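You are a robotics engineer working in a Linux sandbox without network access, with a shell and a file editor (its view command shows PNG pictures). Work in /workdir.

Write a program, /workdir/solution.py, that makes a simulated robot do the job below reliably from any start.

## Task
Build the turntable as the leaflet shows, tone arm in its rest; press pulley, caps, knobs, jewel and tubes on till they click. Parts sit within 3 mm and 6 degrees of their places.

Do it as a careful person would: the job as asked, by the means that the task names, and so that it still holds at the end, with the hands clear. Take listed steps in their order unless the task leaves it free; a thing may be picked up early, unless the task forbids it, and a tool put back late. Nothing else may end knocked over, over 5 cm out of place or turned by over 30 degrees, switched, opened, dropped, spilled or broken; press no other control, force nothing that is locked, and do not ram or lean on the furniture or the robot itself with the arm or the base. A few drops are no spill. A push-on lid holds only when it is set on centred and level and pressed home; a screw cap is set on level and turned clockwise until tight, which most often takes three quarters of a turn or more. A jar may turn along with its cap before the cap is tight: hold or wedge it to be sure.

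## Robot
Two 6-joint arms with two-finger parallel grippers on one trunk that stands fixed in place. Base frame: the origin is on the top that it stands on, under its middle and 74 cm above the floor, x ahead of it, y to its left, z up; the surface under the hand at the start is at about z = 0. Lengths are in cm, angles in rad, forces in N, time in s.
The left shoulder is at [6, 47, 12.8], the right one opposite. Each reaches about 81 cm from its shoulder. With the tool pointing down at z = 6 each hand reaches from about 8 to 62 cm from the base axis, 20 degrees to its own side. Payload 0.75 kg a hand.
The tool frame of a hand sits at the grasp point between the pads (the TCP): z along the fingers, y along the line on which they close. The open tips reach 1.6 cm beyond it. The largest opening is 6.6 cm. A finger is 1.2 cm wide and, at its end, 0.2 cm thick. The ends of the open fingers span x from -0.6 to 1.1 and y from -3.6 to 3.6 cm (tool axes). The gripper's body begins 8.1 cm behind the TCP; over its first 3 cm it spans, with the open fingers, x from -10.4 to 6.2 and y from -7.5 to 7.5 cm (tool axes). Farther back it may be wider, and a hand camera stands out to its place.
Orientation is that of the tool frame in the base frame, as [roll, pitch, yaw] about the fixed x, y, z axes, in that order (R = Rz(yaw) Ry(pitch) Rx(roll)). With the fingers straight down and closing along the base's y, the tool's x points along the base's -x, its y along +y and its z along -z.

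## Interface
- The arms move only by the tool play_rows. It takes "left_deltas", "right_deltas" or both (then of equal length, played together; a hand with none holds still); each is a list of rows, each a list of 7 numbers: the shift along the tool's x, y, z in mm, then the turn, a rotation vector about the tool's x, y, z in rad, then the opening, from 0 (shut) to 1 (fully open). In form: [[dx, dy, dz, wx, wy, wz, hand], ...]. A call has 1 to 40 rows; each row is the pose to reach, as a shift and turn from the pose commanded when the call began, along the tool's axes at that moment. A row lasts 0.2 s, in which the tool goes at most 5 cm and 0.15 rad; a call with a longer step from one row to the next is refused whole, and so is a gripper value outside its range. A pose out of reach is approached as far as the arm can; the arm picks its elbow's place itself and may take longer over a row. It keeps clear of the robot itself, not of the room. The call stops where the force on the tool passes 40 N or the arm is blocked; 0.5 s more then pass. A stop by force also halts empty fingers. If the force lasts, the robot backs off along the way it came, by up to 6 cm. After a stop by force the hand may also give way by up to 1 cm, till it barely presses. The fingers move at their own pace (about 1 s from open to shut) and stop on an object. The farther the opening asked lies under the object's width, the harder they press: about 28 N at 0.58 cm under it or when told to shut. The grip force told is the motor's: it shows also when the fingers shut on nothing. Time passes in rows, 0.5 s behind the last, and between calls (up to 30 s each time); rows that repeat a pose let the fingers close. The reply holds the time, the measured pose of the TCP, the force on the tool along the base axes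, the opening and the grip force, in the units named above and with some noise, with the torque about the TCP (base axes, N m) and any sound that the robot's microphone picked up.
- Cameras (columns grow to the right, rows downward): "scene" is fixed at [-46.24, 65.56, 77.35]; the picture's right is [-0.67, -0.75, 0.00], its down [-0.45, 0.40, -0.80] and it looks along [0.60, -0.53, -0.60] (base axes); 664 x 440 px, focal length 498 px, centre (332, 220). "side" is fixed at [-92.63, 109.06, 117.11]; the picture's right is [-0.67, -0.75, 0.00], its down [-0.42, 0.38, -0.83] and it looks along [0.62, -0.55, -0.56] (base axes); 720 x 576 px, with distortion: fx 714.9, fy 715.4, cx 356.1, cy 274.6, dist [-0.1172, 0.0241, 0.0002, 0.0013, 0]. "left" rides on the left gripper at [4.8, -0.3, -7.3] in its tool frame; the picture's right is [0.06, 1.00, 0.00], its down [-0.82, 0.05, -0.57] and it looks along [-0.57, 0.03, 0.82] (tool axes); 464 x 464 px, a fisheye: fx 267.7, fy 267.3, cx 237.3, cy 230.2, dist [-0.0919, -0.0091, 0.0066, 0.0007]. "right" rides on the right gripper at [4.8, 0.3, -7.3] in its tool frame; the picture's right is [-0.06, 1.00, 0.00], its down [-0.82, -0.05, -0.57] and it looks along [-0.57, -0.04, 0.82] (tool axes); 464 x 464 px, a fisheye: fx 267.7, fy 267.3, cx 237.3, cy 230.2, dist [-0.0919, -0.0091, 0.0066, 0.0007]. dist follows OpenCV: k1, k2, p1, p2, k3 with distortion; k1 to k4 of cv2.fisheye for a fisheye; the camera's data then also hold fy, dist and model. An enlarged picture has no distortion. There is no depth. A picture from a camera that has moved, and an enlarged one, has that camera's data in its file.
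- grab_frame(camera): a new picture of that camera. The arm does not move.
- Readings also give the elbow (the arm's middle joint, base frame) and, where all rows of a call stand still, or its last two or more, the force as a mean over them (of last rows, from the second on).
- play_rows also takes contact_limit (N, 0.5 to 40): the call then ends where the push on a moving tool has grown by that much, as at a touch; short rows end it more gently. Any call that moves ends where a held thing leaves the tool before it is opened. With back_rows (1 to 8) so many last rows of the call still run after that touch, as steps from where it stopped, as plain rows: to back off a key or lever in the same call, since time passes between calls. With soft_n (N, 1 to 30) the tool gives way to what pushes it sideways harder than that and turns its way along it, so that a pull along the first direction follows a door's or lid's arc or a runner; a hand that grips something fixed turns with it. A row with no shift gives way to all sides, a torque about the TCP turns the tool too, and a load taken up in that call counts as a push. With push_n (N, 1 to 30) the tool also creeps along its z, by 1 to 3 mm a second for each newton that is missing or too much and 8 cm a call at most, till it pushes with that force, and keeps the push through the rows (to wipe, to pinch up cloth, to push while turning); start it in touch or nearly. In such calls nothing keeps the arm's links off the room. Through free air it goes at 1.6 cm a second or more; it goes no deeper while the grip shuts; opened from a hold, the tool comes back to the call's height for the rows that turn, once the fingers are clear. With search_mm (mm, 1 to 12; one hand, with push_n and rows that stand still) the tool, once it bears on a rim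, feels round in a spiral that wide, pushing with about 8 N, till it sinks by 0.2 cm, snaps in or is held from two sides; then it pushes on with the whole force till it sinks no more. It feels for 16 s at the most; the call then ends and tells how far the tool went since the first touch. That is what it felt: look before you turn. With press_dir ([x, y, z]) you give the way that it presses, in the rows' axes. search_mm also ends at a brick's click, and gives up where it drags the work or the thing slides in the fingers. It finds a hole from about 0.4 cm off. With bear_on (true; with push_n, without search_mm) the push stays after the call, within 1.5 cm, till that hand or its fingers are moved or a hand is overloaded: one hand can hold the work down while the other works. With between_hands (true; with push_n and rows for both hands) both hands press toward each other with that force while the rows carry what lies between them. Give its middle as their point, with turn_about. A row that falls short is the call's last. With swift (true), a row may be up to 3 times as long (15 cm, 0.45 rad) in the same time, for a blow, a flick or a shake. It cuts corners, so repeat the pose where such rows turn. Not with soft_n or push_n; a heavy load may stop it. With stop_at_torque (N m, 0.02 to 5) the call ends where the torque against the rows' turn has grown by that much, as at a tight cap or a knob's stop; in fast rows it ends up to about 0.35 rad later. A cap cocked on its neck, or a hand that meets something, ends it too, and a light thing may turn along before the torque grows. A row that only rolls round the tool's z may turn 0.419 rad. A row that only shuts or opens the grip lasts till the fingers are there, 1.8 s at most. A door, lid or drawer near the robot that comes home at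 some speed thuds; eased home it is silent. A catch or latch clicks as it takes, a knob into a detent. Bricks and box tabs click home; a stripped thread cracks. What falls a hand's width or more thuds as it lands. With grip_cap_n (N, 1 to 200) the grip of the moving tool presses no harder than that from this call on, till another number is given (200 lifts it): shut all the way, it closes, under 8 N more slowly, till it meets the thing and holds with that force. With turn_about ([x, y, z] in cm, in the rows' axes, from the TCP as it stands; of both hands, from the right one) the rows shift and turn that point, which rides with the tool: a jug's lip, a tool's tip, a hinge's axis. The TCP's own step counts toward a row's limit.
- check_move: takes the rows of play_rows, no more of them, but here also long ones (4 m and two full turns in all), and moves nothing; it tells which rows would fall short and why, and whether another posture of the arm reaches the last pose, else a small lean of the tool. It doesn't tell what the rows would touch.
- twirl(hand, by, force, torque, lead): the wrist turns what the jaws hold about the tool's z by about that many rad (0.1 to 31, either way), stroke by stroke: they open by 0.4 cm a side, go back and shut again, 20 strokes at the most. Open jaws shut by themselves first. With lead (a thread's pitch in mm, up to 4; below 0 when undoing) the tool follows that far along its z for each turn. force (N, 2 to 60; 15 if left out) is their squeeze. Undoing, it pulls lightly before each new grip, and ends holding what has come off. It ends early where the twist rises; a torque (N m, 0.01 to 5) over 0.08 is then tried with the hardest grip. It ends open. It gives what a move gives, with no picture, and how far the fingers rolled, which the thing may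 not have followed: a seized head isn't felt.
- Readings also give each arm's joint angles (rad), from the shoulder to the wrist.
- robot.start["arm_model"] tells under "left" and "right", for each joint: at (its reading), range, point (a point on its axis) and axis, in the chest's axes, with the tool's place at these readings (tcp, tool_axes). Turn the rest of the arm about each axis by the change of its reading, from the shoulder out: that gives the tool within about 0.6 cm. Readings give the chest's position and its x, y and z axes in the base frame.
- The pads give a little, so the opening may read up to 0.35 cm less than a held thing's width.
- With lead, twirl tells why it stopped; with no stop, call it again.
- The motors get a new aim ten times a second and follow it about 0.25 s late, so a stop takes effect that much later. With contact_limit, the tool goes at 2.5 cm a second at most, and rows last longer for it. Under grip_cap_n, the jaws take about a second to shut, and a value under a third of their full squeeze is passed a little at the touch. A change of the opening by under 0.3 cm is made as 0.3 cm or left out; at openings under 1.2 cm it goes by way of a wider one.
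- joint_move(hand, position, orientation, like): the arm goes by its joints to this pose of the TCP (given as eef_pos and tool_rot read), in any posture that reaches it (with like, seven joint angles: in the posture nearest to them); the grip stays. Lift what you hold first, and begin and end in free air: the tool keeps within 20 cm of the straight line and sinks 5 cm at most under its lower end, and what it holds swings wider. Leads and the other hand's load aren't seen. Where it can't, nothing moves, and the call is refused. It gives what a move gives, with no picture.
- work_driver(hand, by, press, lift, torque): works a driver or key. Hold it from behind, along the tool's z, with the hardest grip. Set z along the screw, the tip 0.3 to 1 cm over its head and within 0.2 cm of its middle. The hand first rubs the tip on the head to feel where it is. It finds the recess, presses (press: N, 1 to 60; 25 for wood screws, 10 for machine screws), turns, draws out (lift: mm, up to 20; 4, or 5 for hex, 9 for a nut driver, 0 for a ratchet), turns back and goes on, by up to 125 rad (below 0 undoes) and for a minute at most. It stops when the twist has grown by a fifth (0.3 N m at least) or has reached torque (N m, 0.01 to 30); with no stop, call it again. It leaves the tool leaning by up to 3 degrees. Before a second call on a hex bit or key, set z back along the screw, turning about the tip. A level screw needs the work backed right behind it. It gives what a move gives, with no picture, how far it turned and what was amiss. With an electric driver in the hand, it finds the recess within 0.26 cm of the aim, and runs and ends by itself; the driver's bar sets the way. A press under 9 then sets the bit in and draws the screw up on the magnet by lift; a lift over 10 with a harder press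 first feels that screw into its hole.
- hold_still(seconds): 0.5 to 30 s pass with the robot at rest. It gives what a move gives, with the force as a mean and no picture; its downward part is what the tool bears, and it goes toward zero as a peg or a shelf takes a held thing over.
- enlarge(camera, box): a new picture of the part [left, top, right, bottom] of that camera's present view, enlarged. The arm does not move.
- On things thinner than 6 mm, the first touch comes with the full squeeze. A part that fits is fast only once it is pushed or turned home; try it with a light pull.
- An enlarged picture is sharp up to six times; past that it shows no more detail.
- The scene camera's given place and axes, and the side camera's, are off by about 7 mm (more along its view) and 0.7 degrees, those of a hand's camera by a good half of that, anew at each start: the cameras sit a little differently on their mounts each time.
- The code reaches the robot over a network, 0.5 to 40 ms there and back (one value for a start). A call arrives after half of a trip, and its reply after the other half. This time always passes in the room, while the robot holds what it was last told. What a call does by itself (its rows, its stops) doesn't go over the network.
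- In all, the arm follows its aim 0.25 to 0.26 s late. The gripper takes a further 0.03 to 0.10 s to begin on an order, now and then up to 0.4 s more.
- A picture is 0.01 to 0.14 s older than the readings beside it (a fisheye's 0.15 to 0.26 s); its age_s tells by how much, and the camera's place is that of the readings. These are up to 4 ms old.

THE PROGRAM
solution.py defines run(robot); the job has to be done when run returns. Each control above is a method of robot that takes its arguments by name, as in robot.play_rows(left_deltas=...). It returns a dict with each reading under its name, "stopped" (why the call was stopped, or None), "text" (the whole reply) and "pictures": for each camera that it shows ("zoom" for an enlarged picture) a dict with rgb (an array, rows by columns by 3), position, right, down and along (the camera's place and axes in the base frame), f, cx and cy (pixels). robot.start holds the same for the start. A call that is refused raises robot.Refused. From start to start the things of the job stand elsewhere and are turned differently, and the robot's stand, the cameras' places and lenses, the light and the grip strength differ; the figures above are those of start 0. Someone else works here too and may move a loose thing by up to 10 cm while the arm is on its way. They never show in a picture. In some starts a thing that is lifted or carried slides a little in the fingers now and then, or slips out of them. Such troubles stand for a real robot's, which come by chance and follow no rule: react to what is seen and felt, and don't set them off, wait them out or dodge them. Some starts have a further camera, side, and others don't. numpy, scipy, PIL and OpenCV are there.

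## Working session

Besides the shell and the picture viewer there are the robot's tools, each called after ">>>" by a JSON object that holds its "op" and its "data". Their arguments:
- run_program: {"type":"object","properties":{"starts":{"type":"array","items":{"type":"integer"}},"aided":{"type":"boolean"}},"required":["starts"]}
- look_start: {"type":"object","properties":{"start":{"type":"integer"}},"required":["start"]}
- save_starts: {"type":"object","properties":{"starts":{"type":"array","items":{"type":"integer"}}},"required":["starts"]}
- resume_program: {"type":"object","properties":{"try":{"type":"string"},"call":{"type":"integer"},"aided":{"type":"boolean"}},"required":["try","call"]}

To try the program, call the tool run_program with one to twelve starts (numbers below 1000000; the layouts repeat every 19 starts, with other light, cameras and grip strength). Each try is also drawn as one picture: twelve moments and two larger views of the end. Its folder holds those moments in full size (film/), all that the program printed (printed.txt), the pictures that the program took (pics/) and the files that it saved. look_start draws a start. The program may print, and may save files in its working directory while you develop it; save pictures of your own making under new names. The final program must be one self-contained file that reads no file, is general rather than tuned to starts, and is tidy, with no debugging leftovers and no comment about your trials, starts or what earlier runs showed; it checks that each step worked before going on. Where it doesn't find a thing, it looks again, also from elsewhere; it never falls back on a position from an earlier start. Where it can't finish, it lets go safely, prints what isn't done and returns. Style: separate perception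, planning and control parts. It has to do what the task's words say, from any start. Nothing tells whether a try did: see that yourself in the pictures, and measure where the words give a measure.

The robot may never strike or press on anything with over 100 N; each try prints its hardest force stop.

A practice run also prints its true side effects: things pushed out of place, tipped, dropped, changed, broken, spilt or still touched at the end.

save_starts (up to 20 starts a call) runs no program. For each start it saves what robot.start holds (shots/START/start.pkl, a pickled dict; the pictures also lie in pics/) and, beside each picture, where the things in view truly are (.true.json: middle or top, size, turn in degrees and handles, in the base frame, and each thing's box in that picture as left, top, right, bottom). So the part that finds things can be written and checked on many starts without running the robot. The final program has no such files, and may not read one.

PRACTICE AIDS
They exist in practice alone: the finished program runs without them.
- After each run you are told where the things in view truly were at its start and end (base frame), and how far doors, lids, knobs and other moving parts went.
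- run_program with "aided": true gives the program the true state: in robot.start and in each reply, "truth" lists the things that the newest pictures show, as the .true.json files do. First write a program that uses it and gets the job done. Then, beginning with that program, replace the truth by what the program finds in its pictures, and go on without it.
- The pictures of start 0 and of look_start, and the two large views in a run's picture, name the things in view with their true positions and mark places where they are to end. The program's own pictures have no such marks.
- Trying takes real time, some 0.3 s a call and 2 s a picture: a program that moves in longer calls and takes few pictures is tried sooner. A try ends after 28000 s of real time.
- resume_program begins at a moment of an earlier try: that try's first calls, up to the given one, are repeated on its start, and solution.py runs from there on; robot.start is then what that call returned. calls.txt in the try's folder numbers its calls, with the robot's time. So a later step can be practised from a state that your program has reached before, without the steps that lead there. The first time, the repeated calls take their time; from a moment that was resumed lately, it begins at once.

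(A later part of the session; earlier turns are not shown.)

>>> {"op": "run_program", "data": {"starts": [0,1,3,4,5,7,8,10], "aided": true}}

```text
start 0: the program ran to its end; ended at 2569 s after 1263 calls; force stops 0; side effects: none; picture: runs/038_start0/film.png
truly, at the start (base frame, cm): turntable plinth middle [18.4, 12.8, 5.5], turned 90.0 degrees; motor middle [17.5, 34.6, 2.3], turned -9.0 degrees; idler wheel middle [24.7, 34.5, 0.5], turned -135.0 degrees; thrust bearing middle [28.4, 52.9, 0.6], turned -111.0 degrees; drive drum middle [19.4, 49.2, 1.3], turned 63.0 degrees; platter middle [51.3, 42.2, 1.9], turned -96.0 degrees; counterweight middle [36.0, 5.9, 0.7], turned 77.0 degrees; arm rest middle [26.9, -30.4, 2.9], turned -171.0 degrees; arm pillar middle [47.6, -10.2, 2.9], turned 26.0 degrees; capacitor middle [47.5, -2.2, 1.9], turned 170.0 degrees; tone arm middle [46.9, -41.3, 1.6], turned 18.0 degrees; motor pulley middle [22.2, -48.4, 0.7], turned 68.0 degrees; idler cap middle [39.7, -10.5, 0.6], turned -20.0 degrees; spindle cap middle [22.2, -39.1, 0.7], turned 119.0 degrees; lamp jewel middle [26.4, -35.9, 0.7], turned 146.0 degrees; plain knob middle [25.7, -7.3, 0.9], turned -2.0 degrees
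truly, at the end (base frame, cm): turntable plinth middle [18.3, 13.2, 5.5], turned 90.0 degrees; motor middle [17.9, 0.4, 4.5], turned 30.0 degrees; thrust bearing middle [17.8, 6.2, 5.2], turned -14.0 degrees; drive drum middle [17.8, 6.2, 7.0], turned 1.0 degrees; platter middle [17.8, 6.2, 8.1], turned -162.0 degrees; counterweight middle [9.5, 19.4, 11.0], turned 119.0 degrees; arm rest middle [21.7, 19.5, 7.5], turned 90.0 degrees; arm pillar middle [12.8, 19.4, 7.5], turned -49.0 degrees; capacitor middle [9.5, 14.4, 6.5], turned -156.0 degrees; tone arm middle [18.3, 19.4, 10.1], turned 90.0 degrees; motor pulley middle [17.9, 0.4, 6.5], turned 172.0 degrees; spindle cap middle [17.8, 6.2, 10.8], turned 57.0 degrees; lamp jewel middle [27.3, 15.1, 5.5], turned 171.0 degrees; plain knob middle [26.4, 27.1, 5.7], turned -119.0 degrees; plain knob middle [22.0, 27.0, 5.7], turned -113.0 degrees; plain knob middle [26.7, -1.6, 5.7], turned -31.0 degrees
The turntable is built.

start 1: the program ran to its end; ended at 4179 s after 1851 calls; force stops 0; side effects: none; picture: runs/038_start1/film.png
truly, at the start (base frame, cm): turntable plinth middle [31.6, -2.3, 5.5], turned -92.0 degrees; motor middle [23.4, 26.9, 2.3], turned -127.0 degrees; idler wheel middle [14.6, 2.2, 0.5], turned 172.0 degrees; thrust bearing middle [16.2, 26.1, 0.6], turned -74.0 degrees; drive drum middle [16.9, 35.8, 1.3], turned 58.0 degrees; platter middle [41.1, 33.9, 1.9], turned -103.0 degrees; counterweight middle [8.5, -15.9, 0.7], turned 97.0 degrees; arm rest middle [55.0, -29.9, 2.9], turned -40.0 degrees; arm pillar middle [35.4, -32.5, 2.9], turned 100.0 degrees; capacitor middle [9.5, -20.4, 1.9], turned 125.0 degrees; tone arm middle [24.4, -40.0,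 1.6], turned -171.0 degrees; motor pulley middle [8.4, -34.3, 0.7], turned 110.0 degrees; idler cap middle [34.4, -51.9, 0.6], turned 56.0 degrees; spindle cap middle [60.2, -29.3, 0.7], turned -126.0 degrees; lamp jewel middle [44.7, -24.7, 0.7], turned 111.0 degrees; plain knob middle [41.3, -29.6, 0.9], turned 76.0 degrees
truly, at the end (base frame, cm): turntable plinth middle [36.9, -0.8, 5.5], turned -95.0 degrees; motor middle [38.4, 11.9, 4.5], turned -167.0 degrees; idler wheel middle [40.2, 10.1, 6.5], turned 20.0 degrees; thrust bearing middle [37.9, 6.2, 5.2], turned -119.0 degrees; drive drum middle [37.9, 6.1, 7.0], turned -24.0 degrees; platter middle [37.9, 6.2, 8.1], turned -140.0 degrees; counterweight middle [8.5, -15.9, 0.7], turned 97.0 degrees; arm rest middle [45.4, -21.4, 0.9], turned -176.0 degrees; arm pillar middle [41.9, -7.5, 7.5], turned 167.0 degrees; capacitor middle [45.5, -2.7, 6.5], turned -19.0 degrees; tone arm middle [32.8, -21.1, 3.8], turned -33.0 degrees; motor pulley middle [13.8, -11.8, 0.7], turned 0.0 degrees; spindle cap middle [47.6, -18.3, 0.9], turned 37.0 degrees; lamp jewel middle [27.7, -1.9, 5.5], turned 169.0 degrees; plain knob middle [29.8, 14.7, 5.7], turned 138.0 degrees; plain knob middle [27.5, -13.9, 5.7], turned -90.0 degrees
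Not done: motor pulley, spindle cap, arm rest, tone arm, counterweight

start 3: the program ran to its end; ended at 3005 s after 1402 calls; force stops 0; side effects: rp can on the floor; picture: runs/038_start3/film.png
truly, at the start (base frame, cm): turntable plinth middle [30.0, 13.2, 5.5], turned -88.0 degrees; motor middle [13.0, 11.6, 2.3], turned -114.0 degrees; idler wheel middle [8.5, 35.1, 0.5], turned -22.0 degrees; thrust bearing middle [13.9, 69.9, 0.6], turned 71.0 degrees; drive drum middle [10.0, 26.0, 1.3], turned -65.0 degrees; platter middle [32.1, 55.2, 1.9], turned 12.0 degrees; counterweight middle [28.1, -16.4, 0.7], turned -57.0 degrees; arm rest middle [36.4, -10.7, 2.9], turned -108.0 degrees; arm pillar middle [17.4, -35.7, 2.9], turned -147.0 degrees; capacitor middle [43.6, -11.9, 1.9], turned 98.0 degrees; tone arm middle [22.1, -7.5, 1.6], turned -93.0 degrees; motor pulley middle [34.5, -17.0, 0.7], turned 150.0 degrees; idler cap middle [54.2, -16.2, 0.6], turned 130.0 degrees; spindle cap middle [15.7, -27.4, 0.7], turned -48.0 degrees; lamp jewel middle [20.0, -22.0, 0.7], turned 141.0 degrees; plain knob middle [8.4, 4.4, 0.9], turned 167.0 degrees
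truly, at the end (base frame, cm): turntable plinth middle [30.0, 13.2, 5.5], turned -88.0 degrees; motor middle [30.1, 26.0, 4.5], turned -100.0 degrees; idler wheel middle [32.0, 24.4, 6.5], turned -10.0 degrees; thrust bearing middle [30.2, 20.2, 5.2], turned -117.0 degrees; drive drum middle [30.2, 20.2, 7.0], turned -58.0 degrees; platter middle [30.2, 20.2, 8.1], turned -57.0 degrees; counterweight middle [28.1, -16.4, 0.7], turned -57.0 degrees; arm rest middle [45.3, 0.6, 0.9], turned -87.0 degrees; arm pillar middle [35.7, 7.2, 7.5], turned 19.0 degrees; capacitor middle [62.2, -13.0, -73.0], turned -27.0 degrees; tone arm middle [12.6, -0.5, 1.0], turned -83.0 degrees; motor pulley middle [30.1, 26.0, 6.5], turned -110.0 degrees; idler cap middle [32.0, 24.4, 7.5], turned 14.0 degrees; spindle cap middle [30.2, 20.2, 10.8], turned -11.0 degrees; lamp jewel middle [21.1, 11.1, 5.5], turned 108.0 degrees; plain knob middle [26.7, -0.7, 5.7], turned -75.0 degrees
Not done: capacitor, arm rest, tone arm, counterweight

start 4: the program ran to its end; ended at 1905 s after 997 calls; force stops 0; side effects: none; picture: runs/038_start4/film.png
truly, at the start (base frame, cm): turntable plinth middle [32.3, 10.2, 5.5], turned -91.0 degrees; motor middle [19.8, 53.1, 2.3], turned 27.0 degrees; idler wheel middle [16.9, 30.5, 0.5], turned 99.0 degrees; thrust bearing middle [16.5, 60.0, 0.6], turned -35.0 degrees; drive drum middle [27.1, 42.6, 1.3], turned -82.0 degrees; platter middle [48.2, 42.0, 1.9], turned 177.0 degrees; counterweight middle [14.1, -2.9, 0.7], turned -59.0 degrees; arm rest middle [44.5, -18.7, 2.9], turned 179.0 degrees; arm pillar middle [9.8, -24.6, 2.9], turned -119.0 degrees; capacitor middle [14.6, -33.2, 1.9], turned -84.0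 degrees; tone arm middle [32.7, -18.3, 1.6], turned 56.0 degrees; motor pulley middle [37.2, -33.5, 0.7], turned -163.0 degrees; idler cap middle [16.2, -20.5, 0.6], turned -30.0 degrees; spindle cap middle [13.0, -16.1, 0.7], turned 111.0 degrees; lamp jewel middle [23.7, -48.3, 0.7], turned -19.0 degrees; plain knob middle [48.9, -13.1, 0.9], turned -180.0 degrees
truly, at the end (base frame, cm): turntable plinth middle [32.2, 10.1, 5.5], turned -92.0 degrees; motor middle [33.1, 22.8, 4.5], turned -67.0 degrees; idler wheel middle [35.0, 21.1, 6.5], turned 137.0 degrees; thrust bearing middle [32.9, 17.1, 5.2], turned 28.0 degrees; platter middle [32.9, 17.1, 8.1], turned 121.0 degrees; counterweight middle [40.8, 3.7, 11.0], turned -166.0 degrees; arm rest middle [28.5, 3.9, 7.5], turned 88.0 degrees; arm pillar middle [37.5, 3.8, 7.5], turned 15.0 degrees; capacitor middle [41.0, 8.7, 6.5], turned -71.0 degrees; tone arm middle [32.0, 3.9, 10.1], turned -91.0 degrees; motor pulley middle [33.1, 22.8, 6.5], turned -71.0 degrees; idler cap middle [35.0, 21.1, 7.5], turned -38.0 degrees; spindle cap middle [32.9, 17.1, 10.8], turned 127.0 degrees; lamp jewel middle [23.2, 8.5, 5.5], turned -176.0 degrees; plain knob middle [28.0, -3.6, 5.7], turned -167.0 degrees; plain knob middle [24.3, 25.2, 5.7], turned 133.0 degrees
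The turntable is built.

start 5: the program ran to its end; ended at 445 s after 176 calls; force stops 0; side effects: none; picture: runs/038_start5/film.png
truly, at the start (base frame, cm): turntable plinth middle [31.7, -4.7, 5.5], turned -160.0 degrees; motor middle [8.3, 34.5, 2.3], turned -125.0 degrees; idler wheel middle [27.0, 43.7, 0.5], turned -177.0 degrees; thrust bearing middle [15.7, 22.9, 0.6], turned -32.0 degrees; drive drum middle [42.2, 45.4, 1.3], turned 101.0 degrees; platter middle [34.7, 26.2, 1.9], turned -82.0 degrees; counterweight middle [33.5, -43.6, 0.7], turned -118.0 degrees; arm rest middle [26.4, -49.7, 2.9], turned 9.0 degrees; arm pillar middle [27.7, -56.2, 2.9], turned -79.0 degrees; capacitor middle [33.0, -32.3, 1.9], turned 84.0 degrees; tone arm middle [33.5, -23.8, 1.6], turned -90.0 degrees; motor pulley middle [20.8, -43.2, 0.7], turned -142.0 degrees; idler cap middle [21.8, -54.8, 0.6], turned -118.0 degrees; spindle cap middle [31.3, -27.7, 0.7], turned -153.0 degrees; lamp jewel middle [40.8, -41.5, 0.7], turned 120.0 degrees; plain knob middle [45.7, -32.6, 0.9], turned -56.0 degrees
truly, at the end (base frame, cm): turntable plinth middle [31.7, -4.7, 5.5], turned -160.0 degrees; motor middle [43.0, -1.0, 6.0], turned 3.0 degrees; idler wheel middle [27.0, 43.7, 0.5], turned -177.0 degrees; thrust bearing middle [15.7, 22.9, 0.6], turned -32.0 degrees; drive drum middle [42.2, 45.4, 1.3], turned 101.0 degrees; platter middle [34.7, 26.2, 1.9], turned -82.0 degrees; counterweight middle [33.5, -43.6, 0.7], turned -118.0 degrees; arm rest middle [26.4, -49.7, 2.9], turned 9.0 degrees; arm pillar middle [27.7, -56.2, 2.9], turned -79.0 degrees; capacitor middle [33.0, -32.3, 1.9], turned 84.0 degrees; tone arm middle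 [33.5, -23.8, 1.6], turned -90.0 degrees; motor pulley middle [20.8, -43.2, 0.7], turned -142.0 degrees; idler cap middle [21.8, -54.8, 0.6], turned -118.0 degrees; spindle cap middle [31.3, -27.7, 0.7], turned -153.0 degrees; lamp jewel middle [40.8, -41.5, 0.7], turned 120.0 degrees; plain knob middle [45.7, -32.6, 0.9], turned -56.0 degrees
Not done: motor, motor pulley, idler wheel, thrust bearing, drive drum, idler cap, lamp jewel, knob, knob, knob, capacitor, tube, tube, tube, platter,

start 7: the program ran to its end; ended at 2219 s after 992 calls; force stops 0; side effects: none; picture: runs/038_start7/film.png
truly, at the start (base frame, cm): turntable plinth middle [32.0, 8.0, 5.5], turned -90.0 degrees; motor middle [21.1, 49.0, 2.3], turned -122.0 degrees; idler wheel middle [12.6, 26.1, 0.5], turned -95.0 degrees; thrust bearing middle [18.6, 40.3, 0.6], turned 65.0 degrees; drive drum middle [10.9, 18.4, 1.3], turned -74.0 degrees; platter middle [40.6, 44.0, 1.9], turned 41.0 degrees; counterweight middle [12.7, -26.4, 0.7], turned -100.0 degrees; arm rest middle [17.9, -3.0, 2.9], turned -141.0 degrees; arm pillar middle [24.4, -15.4, 2.9], turned -176.0 degrees; capacitor middle [55.7, -27.4, 1.9], turned -103.0 degrees; tone arm middle [45.8, 3.4, 1.6], turned -180.0 degrees; motor pulley middle [9.9, 12.3, 0.7], turned 38.0 degrees; idler cap middle [43.1, -30.7, 0.6], turned -44.0 degrees; spindle cap middle [10.6, -17.9, 0.7], turned -53.0 degrees; lamp jewel middle [15.8, -16.5, 0.7], turned -109.0 degrees; plain knob middle [33.2, -19.3, 0.9], turned 51.0 degrees
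truly, at the end (base frame, cm): turntable plinth middle [32.0, 7.9, 5.5], turned -90.0 degrees; motor middle [32.6, 20.7, 4.5], turned 163.0 degrees; idler wheel middle [34.4, 19.0, 6.5], turned 60.0 degrees; thrust bearing middle [32.5, 15.0, 5.2], turned 54.0 degrees; drive drum middle [32.5, 14.9, 7.0], turned -56.0 degrees; platter middle [32.5, 14.9, 8.1], turned -19.0 degrees; counterweight middle [12.7, -26.4, 0.7], turned -100.0 degrees; arm rest middle [28.4, 1.8, 7.5], turned -90.0 degrees; arm pillar middle [37.5, 1.7, 7.5], turned -92.0 degrees; capacitor middle [40.8, 6.7, 6.5], turned 7.0 degrees; tone arm middle [14.4, 2.3, 1.0], turned -56.0 degrees; motor pulley middle [32.6, 20.7, 6.5], turned 84.0 degrees; spindle cap middle [32.5, 14.9, 10.8], turned 14.0 degrees; lamp jewel middle [23.0, 6.2, 5.5], turned -108.0 degrees; plain knob middle [23.7, 22.8, 5.7], turned 100.0 degrees; plain knob middle [23.7, -5.9, 5.7], turned -71.0 degrees
Not done: tone arm, counterweight

start 8: the program ran to its end; ended at 1957 s after 947 calls; force stops 0; side effects: none; picture: runs/038_start8/film.png
truly, at the start (base frame, cm): turntable plinth middle [25.2, 0.2, 5.5], turned 180.0 degrees; motor middle [25.6, 17.2, 2.3], turned 148.0 degrees; idler wheel middle [16.5, 25.7, 0.5], turned 45.0 degrees; thrust bearing middle [3.2, 28.1, 0.6], turned 14.0 degrees; drive drum middle [20.4, 55.2, 1.3], turned -24.0 degrees; platter middle [34.5, 36.6, 1.9], turned 154.0 degrees; counterweight middle [13.6, -24.5, 0.7], turned -68.0 degrees; arm rest middle [24.4, -23.9, 2.9], turned 179.0 degrees; arm pillar middle [20.7, -42.3, 2.9], turned -117.0 degrees; capacitor middle [31.4, -23.8, 1.9], turned 173.0 degrees; tone arm middle [34.3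, -14.8, 1.6], turned -91.0 degrees; motor pulley middle [42.2, -32.0, 0.7], turned 38.0 degrees; idler cap middle [35.1, -29.4, 0.6], turned -49.0 degrees; spindle cap middle [35.4, -35.4, 0.7], turned 122.0 degrees; lamp jewel middle [26.9, -20.0, 0.7], turned -102.0 degrees; plain knob middle [42.4, -20.4, 0.9], turned 162.0 degrees
truly, at the end (base frame, cm): turntable plinth middle [25.2, 0.2, 5.5], turned -180.0 degrees; motor middle [38.0, -0.3, 4.5], turned -91.0 degrees; idler wheel middle [36.3, -2.3, 6.5], turned -122.0 degrees; thrust bearing middle [32.2, -0.3, 5.2], turned -65.0 degrees; drive drum middle [32.2, -0.3, 7.1], turned 136.0 degrees; platter middle [33.4, 1.8, 9.8], turned 82.0 degrees; counterweight middle [13.6, -24.5, 0.7], turned -68.0 degrees; arm rest middle [24.4, -23.9, 2.9], turned 179.0 degrees; arm pillar middle [20.7, -42.3, 2.9], turned -117.0 degrees; capacitor middle [24.0, -8.6, 6.5], turned 81.0 degrees; tone arm middle [34.2, -14.6, 1.6], turned -90.0 degrees; idler cap middle [36.3, -2.3, 7.5], turned -88.0 degrees; spindle cap middle [35.4, -35.4, 0.7], turned 122.0 degrees; lamp jewel middle [23.4, 9.2, 5.5], turned 79.0 degrees; plain knob middle [11.4, 4.0, 5.7], turned -161.0 degrees; plain knob middle [11.4, 8.4, 5.7], turned 176.0 degrees
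Not done: platter, spindle cap, arm rest, arm pillar, tone arm, counterweight

start 10: the program ran to its end; ended at 2855 s after 1394 calls; force stops 0; side effects: none; picture: runs/038_start10/film.png
truly, at the start (base frame, cm): turntable plinth middle [35.0, 9.7, 5.5], turned -91.0 degrees; motor middle [11.8, 17.0, 2.3], turned -18.0 degrees; idler wheel middle [32.6, 51.1, 0.5], turned -177.0 degrees; thrust bearing middle [41.5, 52.7, 0.6], turned -170.0 degrees; drive drum middle [6.2, 29.0, 1.3], turned 7.0 degrees; platter middle [37.4, 38.4, 1.9], turned 93.0 degrees; counterweight middle [11.6, -28.4, 0.7], turned 28.0 degrees; arm rest middle [20.1, 3.9, 2.9], turned -165.0 degrees; arm pillar middle [20.5, -41.4, 2.9], turned 140.0 degrees; capacitor middle [24.8, -31.2, 1.9], turned -32.0 degrees; tone arm middle [52.5, -19.2, 1.6], turned 36.0 degrees; motor pulley middle [33.3, -16.6, 0.7], turned -76.0 degrees; idler cap middle [14.6, -6.6, 0.6], turned 40.0 degrees; spindle cap middle [19.3, -1.5, 0.7], turned 114.0 degrees; lamp jewel middle [41.9, -27.0, 0.7], turned -130.0 degrees; plain knob middle [33.5, -10.9, 0.9], turned 91.0 degrees
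truly, at the end (base frame, cm): turntable plinth middle [35.0, 9.6, 5.5], turned -91.0 degrees; motor middle [35.7, 22.3, 4.5], turned 28.0 degrees; idler wheel middle [37.6, 20.7, 6.5], turned 134.0 degrees; thrust bearing middle [35.6, 16.6, 5.2], turned 126.0 degrees; drive drum middle [35.6, 16.6, 7.0], turned 45.0 degrees; platter middle [35.6, 16.6, 8.1], turned 46.0 degrees; counterweight middle [43.8, 3.1, 11.0], turned 150.0 degrees; arm rest middle [31.4, 3.5, 7.5], turned 89.0 degrees; arm pillar middle [40.4, 3.3, 7.5], turned -50.0 degrees; capacitor middle [43.8, 8.3, 6.5], turned 72.0 degrees; tone arm middle [34.9, 3.5, 10.1], turned -92.0 degrees; motor pulley middle [35.7, 22.3, 6.5], turned -10.0 degrees; idler cap middle [37.6, 20.7, 7.5], turned 36.0 degrees; spindle cap middle [32.5, 19.7, 9.4], turned 43.0 degrees; lamp jewel middle [26.0, 8.0, 5.5], turned 52.0 degrees; plain knob middle [26.6, -4.1, 5.7], turned 96.0 degrees
Not done: spindle cap
```

```bash
cd /workdir; python3 dev/dr.py 38 2>&1 | cut -c1-220 | tail -60; grep -E "DEFEAT|Traceback|plinth is not" runs/038_*/dev.txt
```

```text
18 tone arm @1173: l0up DROP[25,-2,18] S19 !ms to lie out of reach S15 l12up[13,-1,2] !s not go onto its seat S17 !ms to lie out of reach S16 l0up[13,0,2] !s not go onto its seat DEFEAT dev call cap Stopped: dev call cap
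== 038_start4
0 motor @60: l0up DROP[20,54,14] S9 l-12up[21,52,2]
1 motor pulley @102: r0up> DROP[37,-21,11] S9 r12up>[38,-30,1] l0up[15,4,1]
2 idler wheel @162: l0up DROP[34,21,13] S19 l12up[29,20,5]
3 thrust bearing @208: l0up DROP[20,60,17] S9 l-12up[13,62,1]
4 drive drum @252: l0up DROP[34,29,19] S9 l-12up[34,35,1]
5 idler cap @287: r0up> DROP[17,-12,8] S10 l30up[16,-20,1]
6 lamp jewel @336: r12up DROP[34,-42,14] S10 r-12up[28,-46,1]
7 knob @375: l20up DROP[26,21,12] S18 l0up[27,14,5]
8 knob @422: r0up DROP[29,-31,11] S9 r12up[49,-13,1]
9 knob @476: r0up DROP[29,-13,12] S10 r145DOWN>[32,-24,1] l-45ly[21,-21,1]
10 capacitor @528: r-12up> DROP[19,-11,12] S14 r50ly[27,-22,1]
11 tube @568: r50ly DROP[23,-32,12] S9 r45ly[31,-40,1]
12 tube @621: r-50ly DROP[25,-31,14] S9 r-45ly[24,-30,1]
13 tube @663: r-58ly DROP[46,-28,16] S9 r50ly[50,-35,1]
14 platter @697: l0up DROP[45,32,20] S9 l-12up[47,35,2]
15 spindle cap @737: l20up DROP[29,0,20] S50 l12up[25,-6,5]
16 arm rest @818: r12up DROP[43,-14,17] S10 r12up[45,-19,3]
17 arm pillar @854: r12up DROP[29,-8,36] ! right arm was stopped S12 r-12up[10,-25,3]
18 tone arm @898: r0up> DROP[12,9,9] S10 l0ly>[11,13,1] l0up[10,17,2]
19 counterweight @951: l12up DROP[16,-3,17] S12 l-12up[14,-3,1]
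== 038_start5
0 motor @60: l-20up DROP[40,1,19] S24 r-20up[42,-1,7] !ms to lie out of reach S24 l40up[42,-1,7] !ms to lie out of reach S23 !ms to lie out of reach S23 r20ly[43,-2,7] DEFEAT the motor cannot be reached Stopped: the moto
== 038_start7
0 motor @61: tone arml-12up> DROP[46,3,13] S11 tone arml12up>[46,4,2] l0up[21,49,2]
1 motor pulley @115: l0up DROP[12,12,13] S10 l0up[10,12,1]
2 idler wheel @163: l0up DROP[20,21,14] S14 l-90ly>[18,26,2] l-40ly[25,-1,6]
3 thrust bearing @215: l-12up DROP[20,39,15] S9 l0up[19,40,1] S9 l0up[16,32,1]
4 drive drum @269: l0up DROP[18,14,18] S11 l12up[7,16,1]
5 idler cap @308: r0up> DROP[30,-3,11] S10 r-135DOWN>[36,-12,1] l-50ly[24,0,5]
6 lamp jewel @371: r0up DROP[18,-10,12] S18 r12up[18,-11,1]
7 knob @415: r0up> DROP[38,-8,11] S10 r12up>[33,-19,1] l0up[24,0,5]
8 knob @475: r-12up DROP[22,-44,11] S9 r0up[21,-44,1]
9 knob @511: r-135DOWN> DROP[35,-18,6] S10 r145DOWN>[34,-18,1] r50ly[31,-30,1]
10 capacitor @565: r0up> DROP[53,-22,15] S12 r50ly[56,-31,1]
11 tube @604: r50ly DROP[37,-42,11] S9 r45ly[35,-43,1]
12 tube @641: r-45ly DROP[40,-7,17] S9 r-58ly[44,-20,1]
13 tube @679: r90ly> DROP[26,-2,13] S10 r-58ly[17,3,1]
14 platter @716: l0up DROP[42,38,19] S9 l-12up[39,44,2]
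15 spindle cap @754: r0up> DROP[12,-4,8] S14 r-125DOWN>[7,-9,0] r50ly[26,-24,1]
16 arm rest @810: r0up DROP[20,-1,15] S10 l0up[19,-3,3]
17 arm pillar @847: r12up DROP[27,-11,17] S10 l-35ly[19,-12,1]
18 tone arm @887: l20up DROP[24,0,19] S16 !ms to lie out of reach S18 l0up[14,4,2] !lost S14 !ms to lie out of reach S14 !ms to lie out of reach S20 DEFEAT the tone arm cannot be reached Stopped: the tone arm cannot be r
== 038_start8
0 motor @59: l12up DROP[36,2,17] S20 l-12up[31,10,7]
1 motor pulley @107: r12up DROP[43,-10,13] S36 r-12up[45,-15,1]
2 idler wheel @171: l-12up DROP[21,19,16] S14 r-58ly[16,19,2]
3 thrust bearing @214: l0up DROP[3,27,15] S13 l50ly[5,29,1]
4 drive drum @261: l0up DROP[26,55,20] S9 l-12up[20,56,1]
5 idler cap @300: r0up DROP[36,-29,15] S12 r58ly[35,-29,1]
6 lamp jewel @336: r12up DROP[28,-20,12] S11 r-12up[28,-19,1]
7 knob @372: l20up DROP[35,1,19] S18 r-135DOWN>[36,-4,5] l-50ly[18,-1,6]
8 knob @437: r0up DROP[25,-1,13] S28 r12up[31,-5,6]
9 knob @513: r12up DROP[50,-14,13] S11 r0up[49,-13,1]
10 capacitor @553: r0up DROP[30,-15,13] S12 r50ly[39,-24,1]
11 tube @594: r50ly DROP[30,-30,15] S9 r58ly[36,-19,1]
12 tube @627: r50ly DROP[29,-31,13] S9 r58ly[29,-31,1]
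13 tube @662: r50ly r50ly DROP[12,-13,18] S15 r-30ly>[11,-12,1] r45ly[7,-18,1]
14 platter @722: l0up DROP[32,-1,18] DEFEAT dev call cap Stopped: dev call cap.
runs/038_start1/dev.txt:motor: the plinth is not where it was; trying again
runs/038_start1/dev.txt:  DEFEAT dev call cap
runs/038_start1/dev.txt:  DEFEAT dev call cap
runs/038_start1/dev.txt:  DEFEAT dev call cap
runs/038_start1/dev.txt:  DEFEAT dev call cap
runs/038_start10/dev.txt:  DEFEAT dev call cap
runs/038_start3/dev.txt:  DEFEAT the capacitor could not be fitted
runs/038_start3/dev.txt:  DEFEAT the arm rest cannot be reached
runs/038_start3/dev.txt:  DEFEAT dev call cap
runs/038_start5/dev.txt:  DEFEAT the motor cannot be reached
runs/038_start7/dev.txt:  DEFEAT the tone arm cannot be reached
runs/038_start8/dev.txt:  DEFEAT dev call cap
```

```bash
cd /workdir; python3 dev/dr.py 38 2>&1 | grep -E "^==|DEFEAT| !" | cut -c1-420 | head -32; cat dev/sec.sh; bash dev/sec.sh 038 1 0 200 30
```

```text
== 038_start0
0 motor @59: l0up DROP[21,28,20] S9 l-105ly>[15,37,2] !lost S11 l-105ly>[15,37,2] r-45ly[39,15,2]
15 spindle cap @868: r0up DROP[28,-7,22] S84 r90ly>[45,-23,0] l-45ly[13,-17,1] l-50ly[12,-16,1] !lost S13 l50ly[5,11,1]
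== 038_start1
0 motor @62: l0up DROP[29,17,16] S10 l12up[27,21,2] !th is not where it was S10 l-12up[27,21,2]
1 motor pulley @133: r-12up> DROP[15,-11,8] S14 l20up[14,-12,1] !s not go onto its seat S15 l12up[14,-12,1] !s not go onto its seat S15 l-58ly[14,-12,1] DEFEAT dev call cap
10 capacitor @802: r12up DROP[28,-4,16] S10 r-45ly[7,0,1] !it is not in its place S20 l50ly[45,1,6]
15 spindle cap @1082: r-20up DROP[53,-18,24] S105 l58ly[30,7,10] !lost DEFEAT dev call cap
16 arm rest @1316: r0up DROP[48,-19,18] S68 spindle capl90ly>[30,6,10] DEFEAT dev call cap
18 tone arm @1620: r0up DROP[43,-10,18] DEFEAT dev call cap Stopped: dev call cap.
== 038_start10
15 spindle cap @900: l0up DROP[24,1,18] S17 l-12up[18,1,1] !s not go onto its seat S17 l0up[18,1,1] !it is not in its place S25 l50ly[37,24,10] S23 l12up[32,20,9] DEFEAT dev call cap
18 tone arm @1232: r-20up DROP[36,-15,16] S22 r0ly>[42,-11,1] l0ly>[26,-19,1] !lost S14 l0ly>[41,53,1] l12up[43,47,2]
== 038_start3
16 arm rest @900: r12up DROP[34,-2,18] S61 capacitorr-125DOWN>[45,-8,2] !ms to lie out of reach S28 !ms to lie out of reach S59 !ms to lie out of reach S44 DEFEAT the arm rest cannot be reached
18 tone arm @1173: l0up DROP[25,-2,18] S19 !ms to lie out of reach S15 l12up[13,-1,2] !s not go onto its seat S17 !ms to lie out of reach S16 l0up[13,0,2] !s not go onto its seat DEFEAT dev call cap Stopped: dev call cap.
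== 038_start4
17 arm pillar @854: r12up DROP[29,-8,36] ! right arm was stopped S12 r-12up[10,-25,3]
== 038_start5
0 motor @60: l-20up DROP[40,1,19] S24 r-20up[42,-1,7] !ms to lie out of reach S24 l40up[42,-1,7] !ms to lie out of reach S23 !ms to lie out of reach S23 r20ly[43,-2,7] DEFEAT the motor cannot be reached Stopped: the motor cannot be reached.
== 038_start7
18 tone arm @887: l20up DROP[24,0,19] S16 !ms to lie out of reach S18 l0up[14,4,2] !lost S14 !ms to lie out of reach S14 !ms to lie out of reach S20 DEFEAT the tone arm cannot be reached Stopped: the tone arm cannot be reached.
== 038_start8
14 platter @722: l0up DROP[32,-1,18] DEFEAT dev call cap Stopped: dev call cap.
# sec.sh run start step [width] [lines]: the dev log of one step
awk -v s=$3 '/^[0-9]+ .* call [0-9]+$/{p=($1==s)} p' /workdir/runs/$(printf %03d $1)_start$2/dev.txt | cut -c1-${4:-150} | head -${5:-40}dev/sec.sh: line 2: printf: 038: invalid octal number
awk: fatal: cannot open file `/workdir/runs/003_start1/dev.txt' for reading: No such file or directory
```

```bash
cd /workdir; bash dev/sec.sh 38 1 0 170 30; bash dev/sec.sh 38 1 1 170 70 | grep -v held | head -50
```

```text
0 motor call 62
 move  left 0 0 up seat [23.28, 27.0, 2.34] cost 1.14 cpu 2
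 hover 0.64 [23.33, 26.95, 2.3]
  DROP row 7 of 17 [29.0, 17.0, 16.0]
   ! 74 insert  thud
motor: the left hand does not hold the part; trying again
  hint motor t0 [26.6, 21.4, 2.4] TRUE0 e0.63 c0.96 g0.84=0.76 call 79
  verdict 1 motor t0 [26.7, 21.4, 2.4] TRUE0 0.73 0.37 call 82
  verdict 2 motor t0 [26.7, 21.4, 2.4] TRUE0 0.74 0.27 call 86
  verdict 2 motor t0 [26.7, 21.4, 2.4] TRUE0 0.74 0.27 call 86
 search find_again ['motor'] -> [] calls 10
 move  left 0 12 up seat [26.66, 21.39, 2.4] cost 1.43 cpu 5
 hover 0.66 [26.65, 21.31, 2.32]
 held 0.54 [-0.05, 0.02, -0.14] [0.0, -0.0, -0.0]
motor: the plinth is not where it was; trying again
 held 0.53 [0.02, 0.0, -0.03] [-0.0, 0.0, 0.0]
  hint motor t0 [26.6, 21.4, 2.4] TRUE0 e0.58 c0.94 g0.88=0.73 call 106
  verdict 1 motor t0 [26.7, 21.3, 2.4] TRUE0 0.7 0.32 call 109
  verdict 2 motor t0 [26.7, 21.3, 2.4] TRUE0 0.73 0.24 call 113
  verdict 2 motor t0 [26.7, 21.3, 2.4] TRUE0 0.73 0.24 call 113
 search find_again ['motor'] -> [] calls 10
 move  left 0 -12 up seat [26.69, 21.35, 2.4] cost 1.43 cpu 4
 hover 0.66 [26.68, 21.34, 2.32]
 held 0.55 [0.05, 0.01, -0.09] [0.0, 0.0, 0.0]
 down [0.05, -0.0, 2.85] [1.84, 0.78, 0.35, 0.07] [-0.03, 0.0]
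 press -1,4,6 (-3,0,7)  0,1,7 (-3,0,7)  -7,8,-4 (-3,0,8)  
 after 0.54 0.18 [-0.01, 0.0, 0.11] [-0.0, -1.0, 0.0]
1 motor pulley call 133
 move  right 0 -12 up relay [8.32, -34.0, 0.69] cost 2.61 cpu 1
 hover 0.77 [8.22, -34.41, 0.67]
  DROP row 8 of 17 [15.0, -11.0, 8.0]
motor pulley: the right hand does not hold the part; trying again
  hint motor pulley t0 [13.5, -12.1, 0.7] TRUE87 e0.34 c0.83 g0.87=0.53 call 145
  verdict 1 motor pulley t90 [13.8, -12.1, 0.7] TRUE87 0.39 0.03 call 148
  verdict 2 motor pulley t90 [13.6, -12.1, 0.8] TRUE87 0.5 0.05 call 152
  verdict 3 motor pulley t90 [13.6, -12.1, 0.8] TRUE87 0.48 0.01 call 156
  verdict 3 motor pulley t11 [13.5, -11.9, 1.0] TRUE87 0.5 0.02 call 156
 search find_again ['motor pulley'] -> [] calls 14
 move  left 0 20 up seat [13.53, -11.9, 1.03] cost 1.67 cpu 12
 hover 0.56 [13.47, -11.95, 0.86]
 down [0.02, -0.01, 1.45] [0.91, 0.87] [0.05, -0.13]
 down [-0.04, -0.03, 1.28] [0.9, 0.87] [0.02, -0.03]
 down [-0.02, 0.05, 1.36] [0.78, 0.74, 0.73] [0.18, 0.06]
 down [-0.06, 0.06, 1.35] [0.78, 0.75, 0.74] [-0.0, -0.07]
 down [-0.01, -0.05, 1.33] [0.84, 0.78, 0.79] [0.06, 0.04]
 down [0.03, 0.0, 1.31] [0.83, 0.76, 0.77] [-0.03, 0.03]
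 down [0.01, 0.06, 1.33] [0.87, 0.85] [0.04, -0.06]
motor pulley: it does not go onto its seat; trying again
  hint motor pulley t0 [13.6, -11.5, 0.7] TRUE87 e0.34 c0.76 g0.75=0.51 call 236
  verdict 1 motor pulley t90 [13.5, -11.5, 0.7] TRUE87 0.45 0.01 call 239
  verdict 2 motor pulley t90 [13.4, -11.5, 0.8] TRUE87 0.5 0.04 call 243
  verdict 3 motor pulley t90 [13.5, -11.5, 0.7] TRUE87 0.49 0.01 call 247
  verdict 3 motor pulley t13 [13.6, -11.5, 0.6] TRUE87 0.51 0.01 call 247
 search find_again ['motor pulley'] -> [] calls 15
 move  left 0 12 up seat [13.55, -11.5, 0.65] cost 1.9 cpu 13
 hover 0.47 [13.44, -11.54, 0.63]
 down [0.02, -0.02, 1.36] [0.84, 0.83] [-0.02, 0.04]
 down [0.03, -0.01, 1.27] [0.84, 0.81] [0.13, -0.06]
 down [0.06, -0.04, 1.51] [0.81, 0.79, 0.78] [0.11, 0.05]
 down [-0.01, 0.04, 1.4] [0.78, 0.77, 0.76] [0.17, 0.02]
 down [-0.02, -0.02, 1.21] [0.82, 0.81] [0.13, -0.1]
 down [0.04, -0.03, 1.39] [0.76, 0.74, 0.67] [-0.04, 0.12]
 down [0.11, -0.03, 1.56] [0.74, 0.73, 0.72] [0.02, 0.13]
motor pulley: it does not go onto its seat; trying again
  hint motor pulley t0 [13.7, -11.6, 0.7] TRUE87 e0.34 c0.75 g0.72=0.50 call 328
  verdict 1 motor pulley t90 [13.6, -11.6, 0.7] TRUE87 0.41 0.02 call 331
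  verdict 2 motor pulley t90 [13.5, -11.7, 0.8] TRUE87 0.49 0.03 call 335
  verdict 3 motor pulley t90 [13.6, -11.6, 0.7] TRUE87 0.5 0.02 call 339
  verdict 3 motor pulley t90 [13.6, -11.6, 0.7] TRUE87 0.5 0.02 call 339
 search find_again ['motor pulley'] -> [] calls 15
 move  left 0 -58 ly seat [13.57, -11.6, 0.69] cost 4.2 cpu 14
 hover 0.56 [13.43, -11.33, 0.73]
 down [0.1, -0.13, 1.59] [1.28, 1.29] [-0.02, 0.05]
  DEFEAT dev call cap
```

```bash
cd /workdir; bash dev/sec.sh 38 1 15 150 70 | grep -v held | head -40;  bash dev/sec.sh 38 1 16 150 70 | grep -v held | head -24; cat dev/at.py
```

```text
15 spindle cap call 1082
 move  right 0 -20 up seat [60.32, -29.03, 0.68] cost 2.49 cpu 0
 hover 0.72 [60.02, -29.28, 0.74]
  DROP row 21 of 40 [53.0, -18.0, 24.0]
   ! 1093 insert  thud
spindle cap: the right hand does not hold the part; trying again
 search search_tiles ['spindle cap'] -> ['spindle cap'] calls 12
  hint spindle cap t135 [32.5, 11.0, 9.8]  e0.40 c0.67 g0.67=0.51 call 1155
  hint spindle cap t135 [44.8, 5.1, 9.8]  e0.33 c0.75 g0.78=0.50 call 1156
  hint spindle cap t90 [29.8, 4.6, 9.8]  e0.21 c1.00 g0.75=0.43 call 1157
  hint spindle cap t135 [44.7, 4.7, 9.8]  e0.37 c0.77 g0.75=0.53 call 1158
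  verdict 1 spindle cap t135 [44.7, 7.4, 9.9]  0.44 0.11 call 1161
  verdict 2 spindle cap t135 [44.7, 7.4, 9.9]  0.31 0.01 call 1165
  verdict 3 spindle cap t135 [44.7, 7.4, 9.9]  0.26 0.05 call 1168
  verdict 3 spindle cap t135 [44.7, 7.4, 9.9]  0.26 0.05 call 1168
  verdict 1 spindle cap t90 [32.0, 11.8, 9.8]  0.43 0.02 call 1171
  verdict 2 spindle cap t90 [32.0, 11.8, 9.8]  0.33 0.0 call 1175
  verdict 3 spindle cap t90 [31.1, 11.0, 9.8]  0.29 0.0 call 1179
  verdict 3 spindle cap t90 [31.1, 11.0, 9.8]  0.29 0.0 call 1179
  verdict 1 spindle cap t135 [44.2, 3.6, 9.8]  0.37 0.08 call 1182
  verdict 2 spindle cap t90 [44.6, 3.1, 9.8]  0.26 0.01 call 1186
  verdict 3 spindle cap t135 [44.6, 7.6, 9.8]  0.25 0.0 call 1190
  verdict 3 spindle cap t135 [44.6, 4.8, 9.8]  0.25 0.01 call 1190
  verdict 1 spindle cap t90 [30.0, 4.2, 9.7]  0.44 0.02 call 1193
  verdict 2 spindle cap t90 [29.6, 7.2, 9.8]  0.38 0.04 call 1197
  verdict 3 spindle cap t90 [29.6, 7.2, 9.8]  0.39 0.05 call 1200
  verdict 3 spindle cap t90 [29.6, 7.2, 9.8]  0.39 0.05 call 1200
 search search_tiles ['spindle cap'] -> [] calls 65
 search find_again ['spindle cap'] -> [] calls 105
 move  left 0 58 ly seat [29.59, 7.17, 9.8] cost 4.1 cpu 64
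 hover 0.38 [29.89, 8.09, 9.79]
spindle cap: the left hand does not hold the part; trying again
  hint spindle cap t90 [40.9, 13.7, 9.8]  e0.24 c0.71 g0.60=0.40 call 1224
  hint spindle cap t135 [38.7, -0.5, 9.8]  e0.43 c0.79 g0.65=0.56 call 1225
  hint spindle cap t135 [38.9, -0.5, 9.8]  e0.41 c0.67 g0.64=0.52 call 1226
  verdict 1 spindle cap t135 [37.0, -0.7, 9.9]  0.46 0.12 call 1229
  verdict 2 spindle cap t135 [37.0, -0.7, 9.9]  0.29 0.04 call 1233
  verdict 3 spindle cap t90 [38.2, -1.2, 9.8]  0.29 0.01 call 1237
  verdict 3 spindle cap t90 [38.2, -1.2, 9.8]  0.29 0.01 call 1237
  verdict 1 spindle cap t135 [37.3, -0.8, 9.8]  0.46 0.11 call 1240
16 arm rest call 1316
 move  right 90 0 up seat [55.1, -29.63, 2.91] cost 1.16 cpu 0
 hover 0.58 [54.81, -29.89, 2.94]
  DROP row 11 of 31 [48.0, -19.0, 18.0]
   ! 1324 insert  thud
arm rest: the right hand does not hold the part; trying again
  verdict 1 spindle cap t135 [44.9, 5.6, 9.9]  0.43 0.08 call 1332
  verdict 2 spindle cap t135 [44.6, 5.8, 9.8]  0.3 0.0 call 1336
  verdict 3 spindle cap t90 [43.9, 1.6, 9.8]  0.3 0.02 call 1340
  verdict 3 spindle cap t90 [43.9, 1.6, 9.8]  0.3 0.02 call 1340
  verdict 1 spindle cap t135 [44.7, 7.4, 9.8]  0.44 0.1 call 1343
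  verdict 2 spindle cap t135 [44.7, 7.4, 9.8]  0.29 0.04 call 1347
  verdict 3 spindle cap t135 [44.7, 7.4, 9.8]  0.25 0.02 call 1350
  verdict 3 spindle cap t135 [44.7, 7.4, 9.8]  0.25 0.02 call 1350
  verdict 1 spindle cap t90 [32.1, 12.0, 9.8]  0.46 0.02 call 1353
  verdict 2 spindle cap t90 [31.2, 10.9, 9.9]  0.35 0.01 call 1357
  verdict 3 spindle cap t90 [31.2, 10.9, 9.9]  0.3 0.01 call 1361
  verdict 3 spindle cap t135 [32.8, 12.8, 9.8]  0.32 0.02 call 1361
  verdict 1 spindle cap t90 [29.6, 5.5, 9.9]  0.42 0.02 call 1364
  verdict 2 spindle cap t90 [29.6, 6.2, 9.7]  0.34 0.01 call 1368
  verdict 3 spindle cap t90 [29.9, 6.3, 9.8]  0.4 0.04 call 1372
  verdict 3 spindle cap t90 [29.9, 6.3, 9.8]  0.4 0.04 call 1372
  hint arm rest t90 [43.1, -21.4, 0.9]  e0.19 c0.88 g0.68=0.39 call 1384
  hint arm rest t90 [45.6, -21.2, 0.9] TRUE92 e0.29 c0.90 g0.63=0.48 call 1385
# at.py run start:first:last:x,y,z:r[:count] ... : crops of the pictures that show a point, one row each
import sys; A=sys.argv[1:]; sys.argv=sys.argv[:1]
exec(open('/workdir/dev/rl.py').read())
ims=[]; Ls={}; N=6
for a in A[1:]:
    s,n0,n1,p,r,*c=a.split(':'); s=int(s); p=np.array(eval(p),float); c=int(c[0]) if c else N
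    if s not in Ls: Ls={s:load_log(int(A[0]),s)}
    good=[]
    for l in Ls[s]:
        if int(n0)<=l['n']<=int(n1) and l['what'] in('look','zoom'):
            d=l['view']; m=ArmModel(d['h'],d['nominal']); m.set(l['errors']); cam=tool_pose(d['h'],m.true_joints(d['q']))@m.camera
            pic=load_pic(l['zoom'] if l['what']=='zoom' else d['c']); loc=apply(inverse(cam),p)
            if pic.shows(loc,10) and not hidden_by(mkworld(l['world']).things()[:1],cam[:3,3],p[None])[0]: good.append((min(pic.scale(loc),50+1e-3*pic.scale(loc)),l))
    good=sorted(sorted(good,key=lambda g:-g[0])[:c],key=lambda g:g[1]['n'])
    ims+=[crop(l,p,float(r),230,f"{s}:{l['n']} {l['what']}") for _,l in good]
sheet(ims,N)
```

```bash
cd /workdir; python3 dev/inq2.py 38:1:148 38:1:331; cp /tmp/a.png /tmp/b.png; python3 dev/at.py 38 1:1094:1320:47.6,-18.3,0.9:6:6 1:1625:1850:32.8,-21.1,3.8:12:6; python3 -c "
import cv2,numpy as np; cv2.imwrite('/tmp/a.png',np.vstack([cv2.imread('/tmp/b.png'),cv2.imread('/tmp/a.png')]))"
```

```text
38:1:148
   motor pulley t90 h99 [13.5, -11.8, 0.8] 0.48 | e0.24 c0.50 g0.83 | e0.44 c0.52 g0.95 | e0.42 c0.52 g0.84
   motor pulley t90 h-80 [13.6, -12.1, 0.8] 0.48 | e0.34 c0.38 g0.87 | e0.56 c0.40 g0.95 | e0.40 c0.36 g0.83
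38:1:331
   motor pulley t90 h89 [13.4, -11.3, 0.8] 0.50 | e0.24 c0.50 g0.76 | e0.42 c0.55 g0.99 | e0.51 c0.55 g0.84
   motor pulley t90 h-91 [13.5, -11.7, 0.7] 0.48 | e0.33 c0.33 g0.79 | e0.52 c0.49 g0.99 | e0.41 c0.36 g0.83
```

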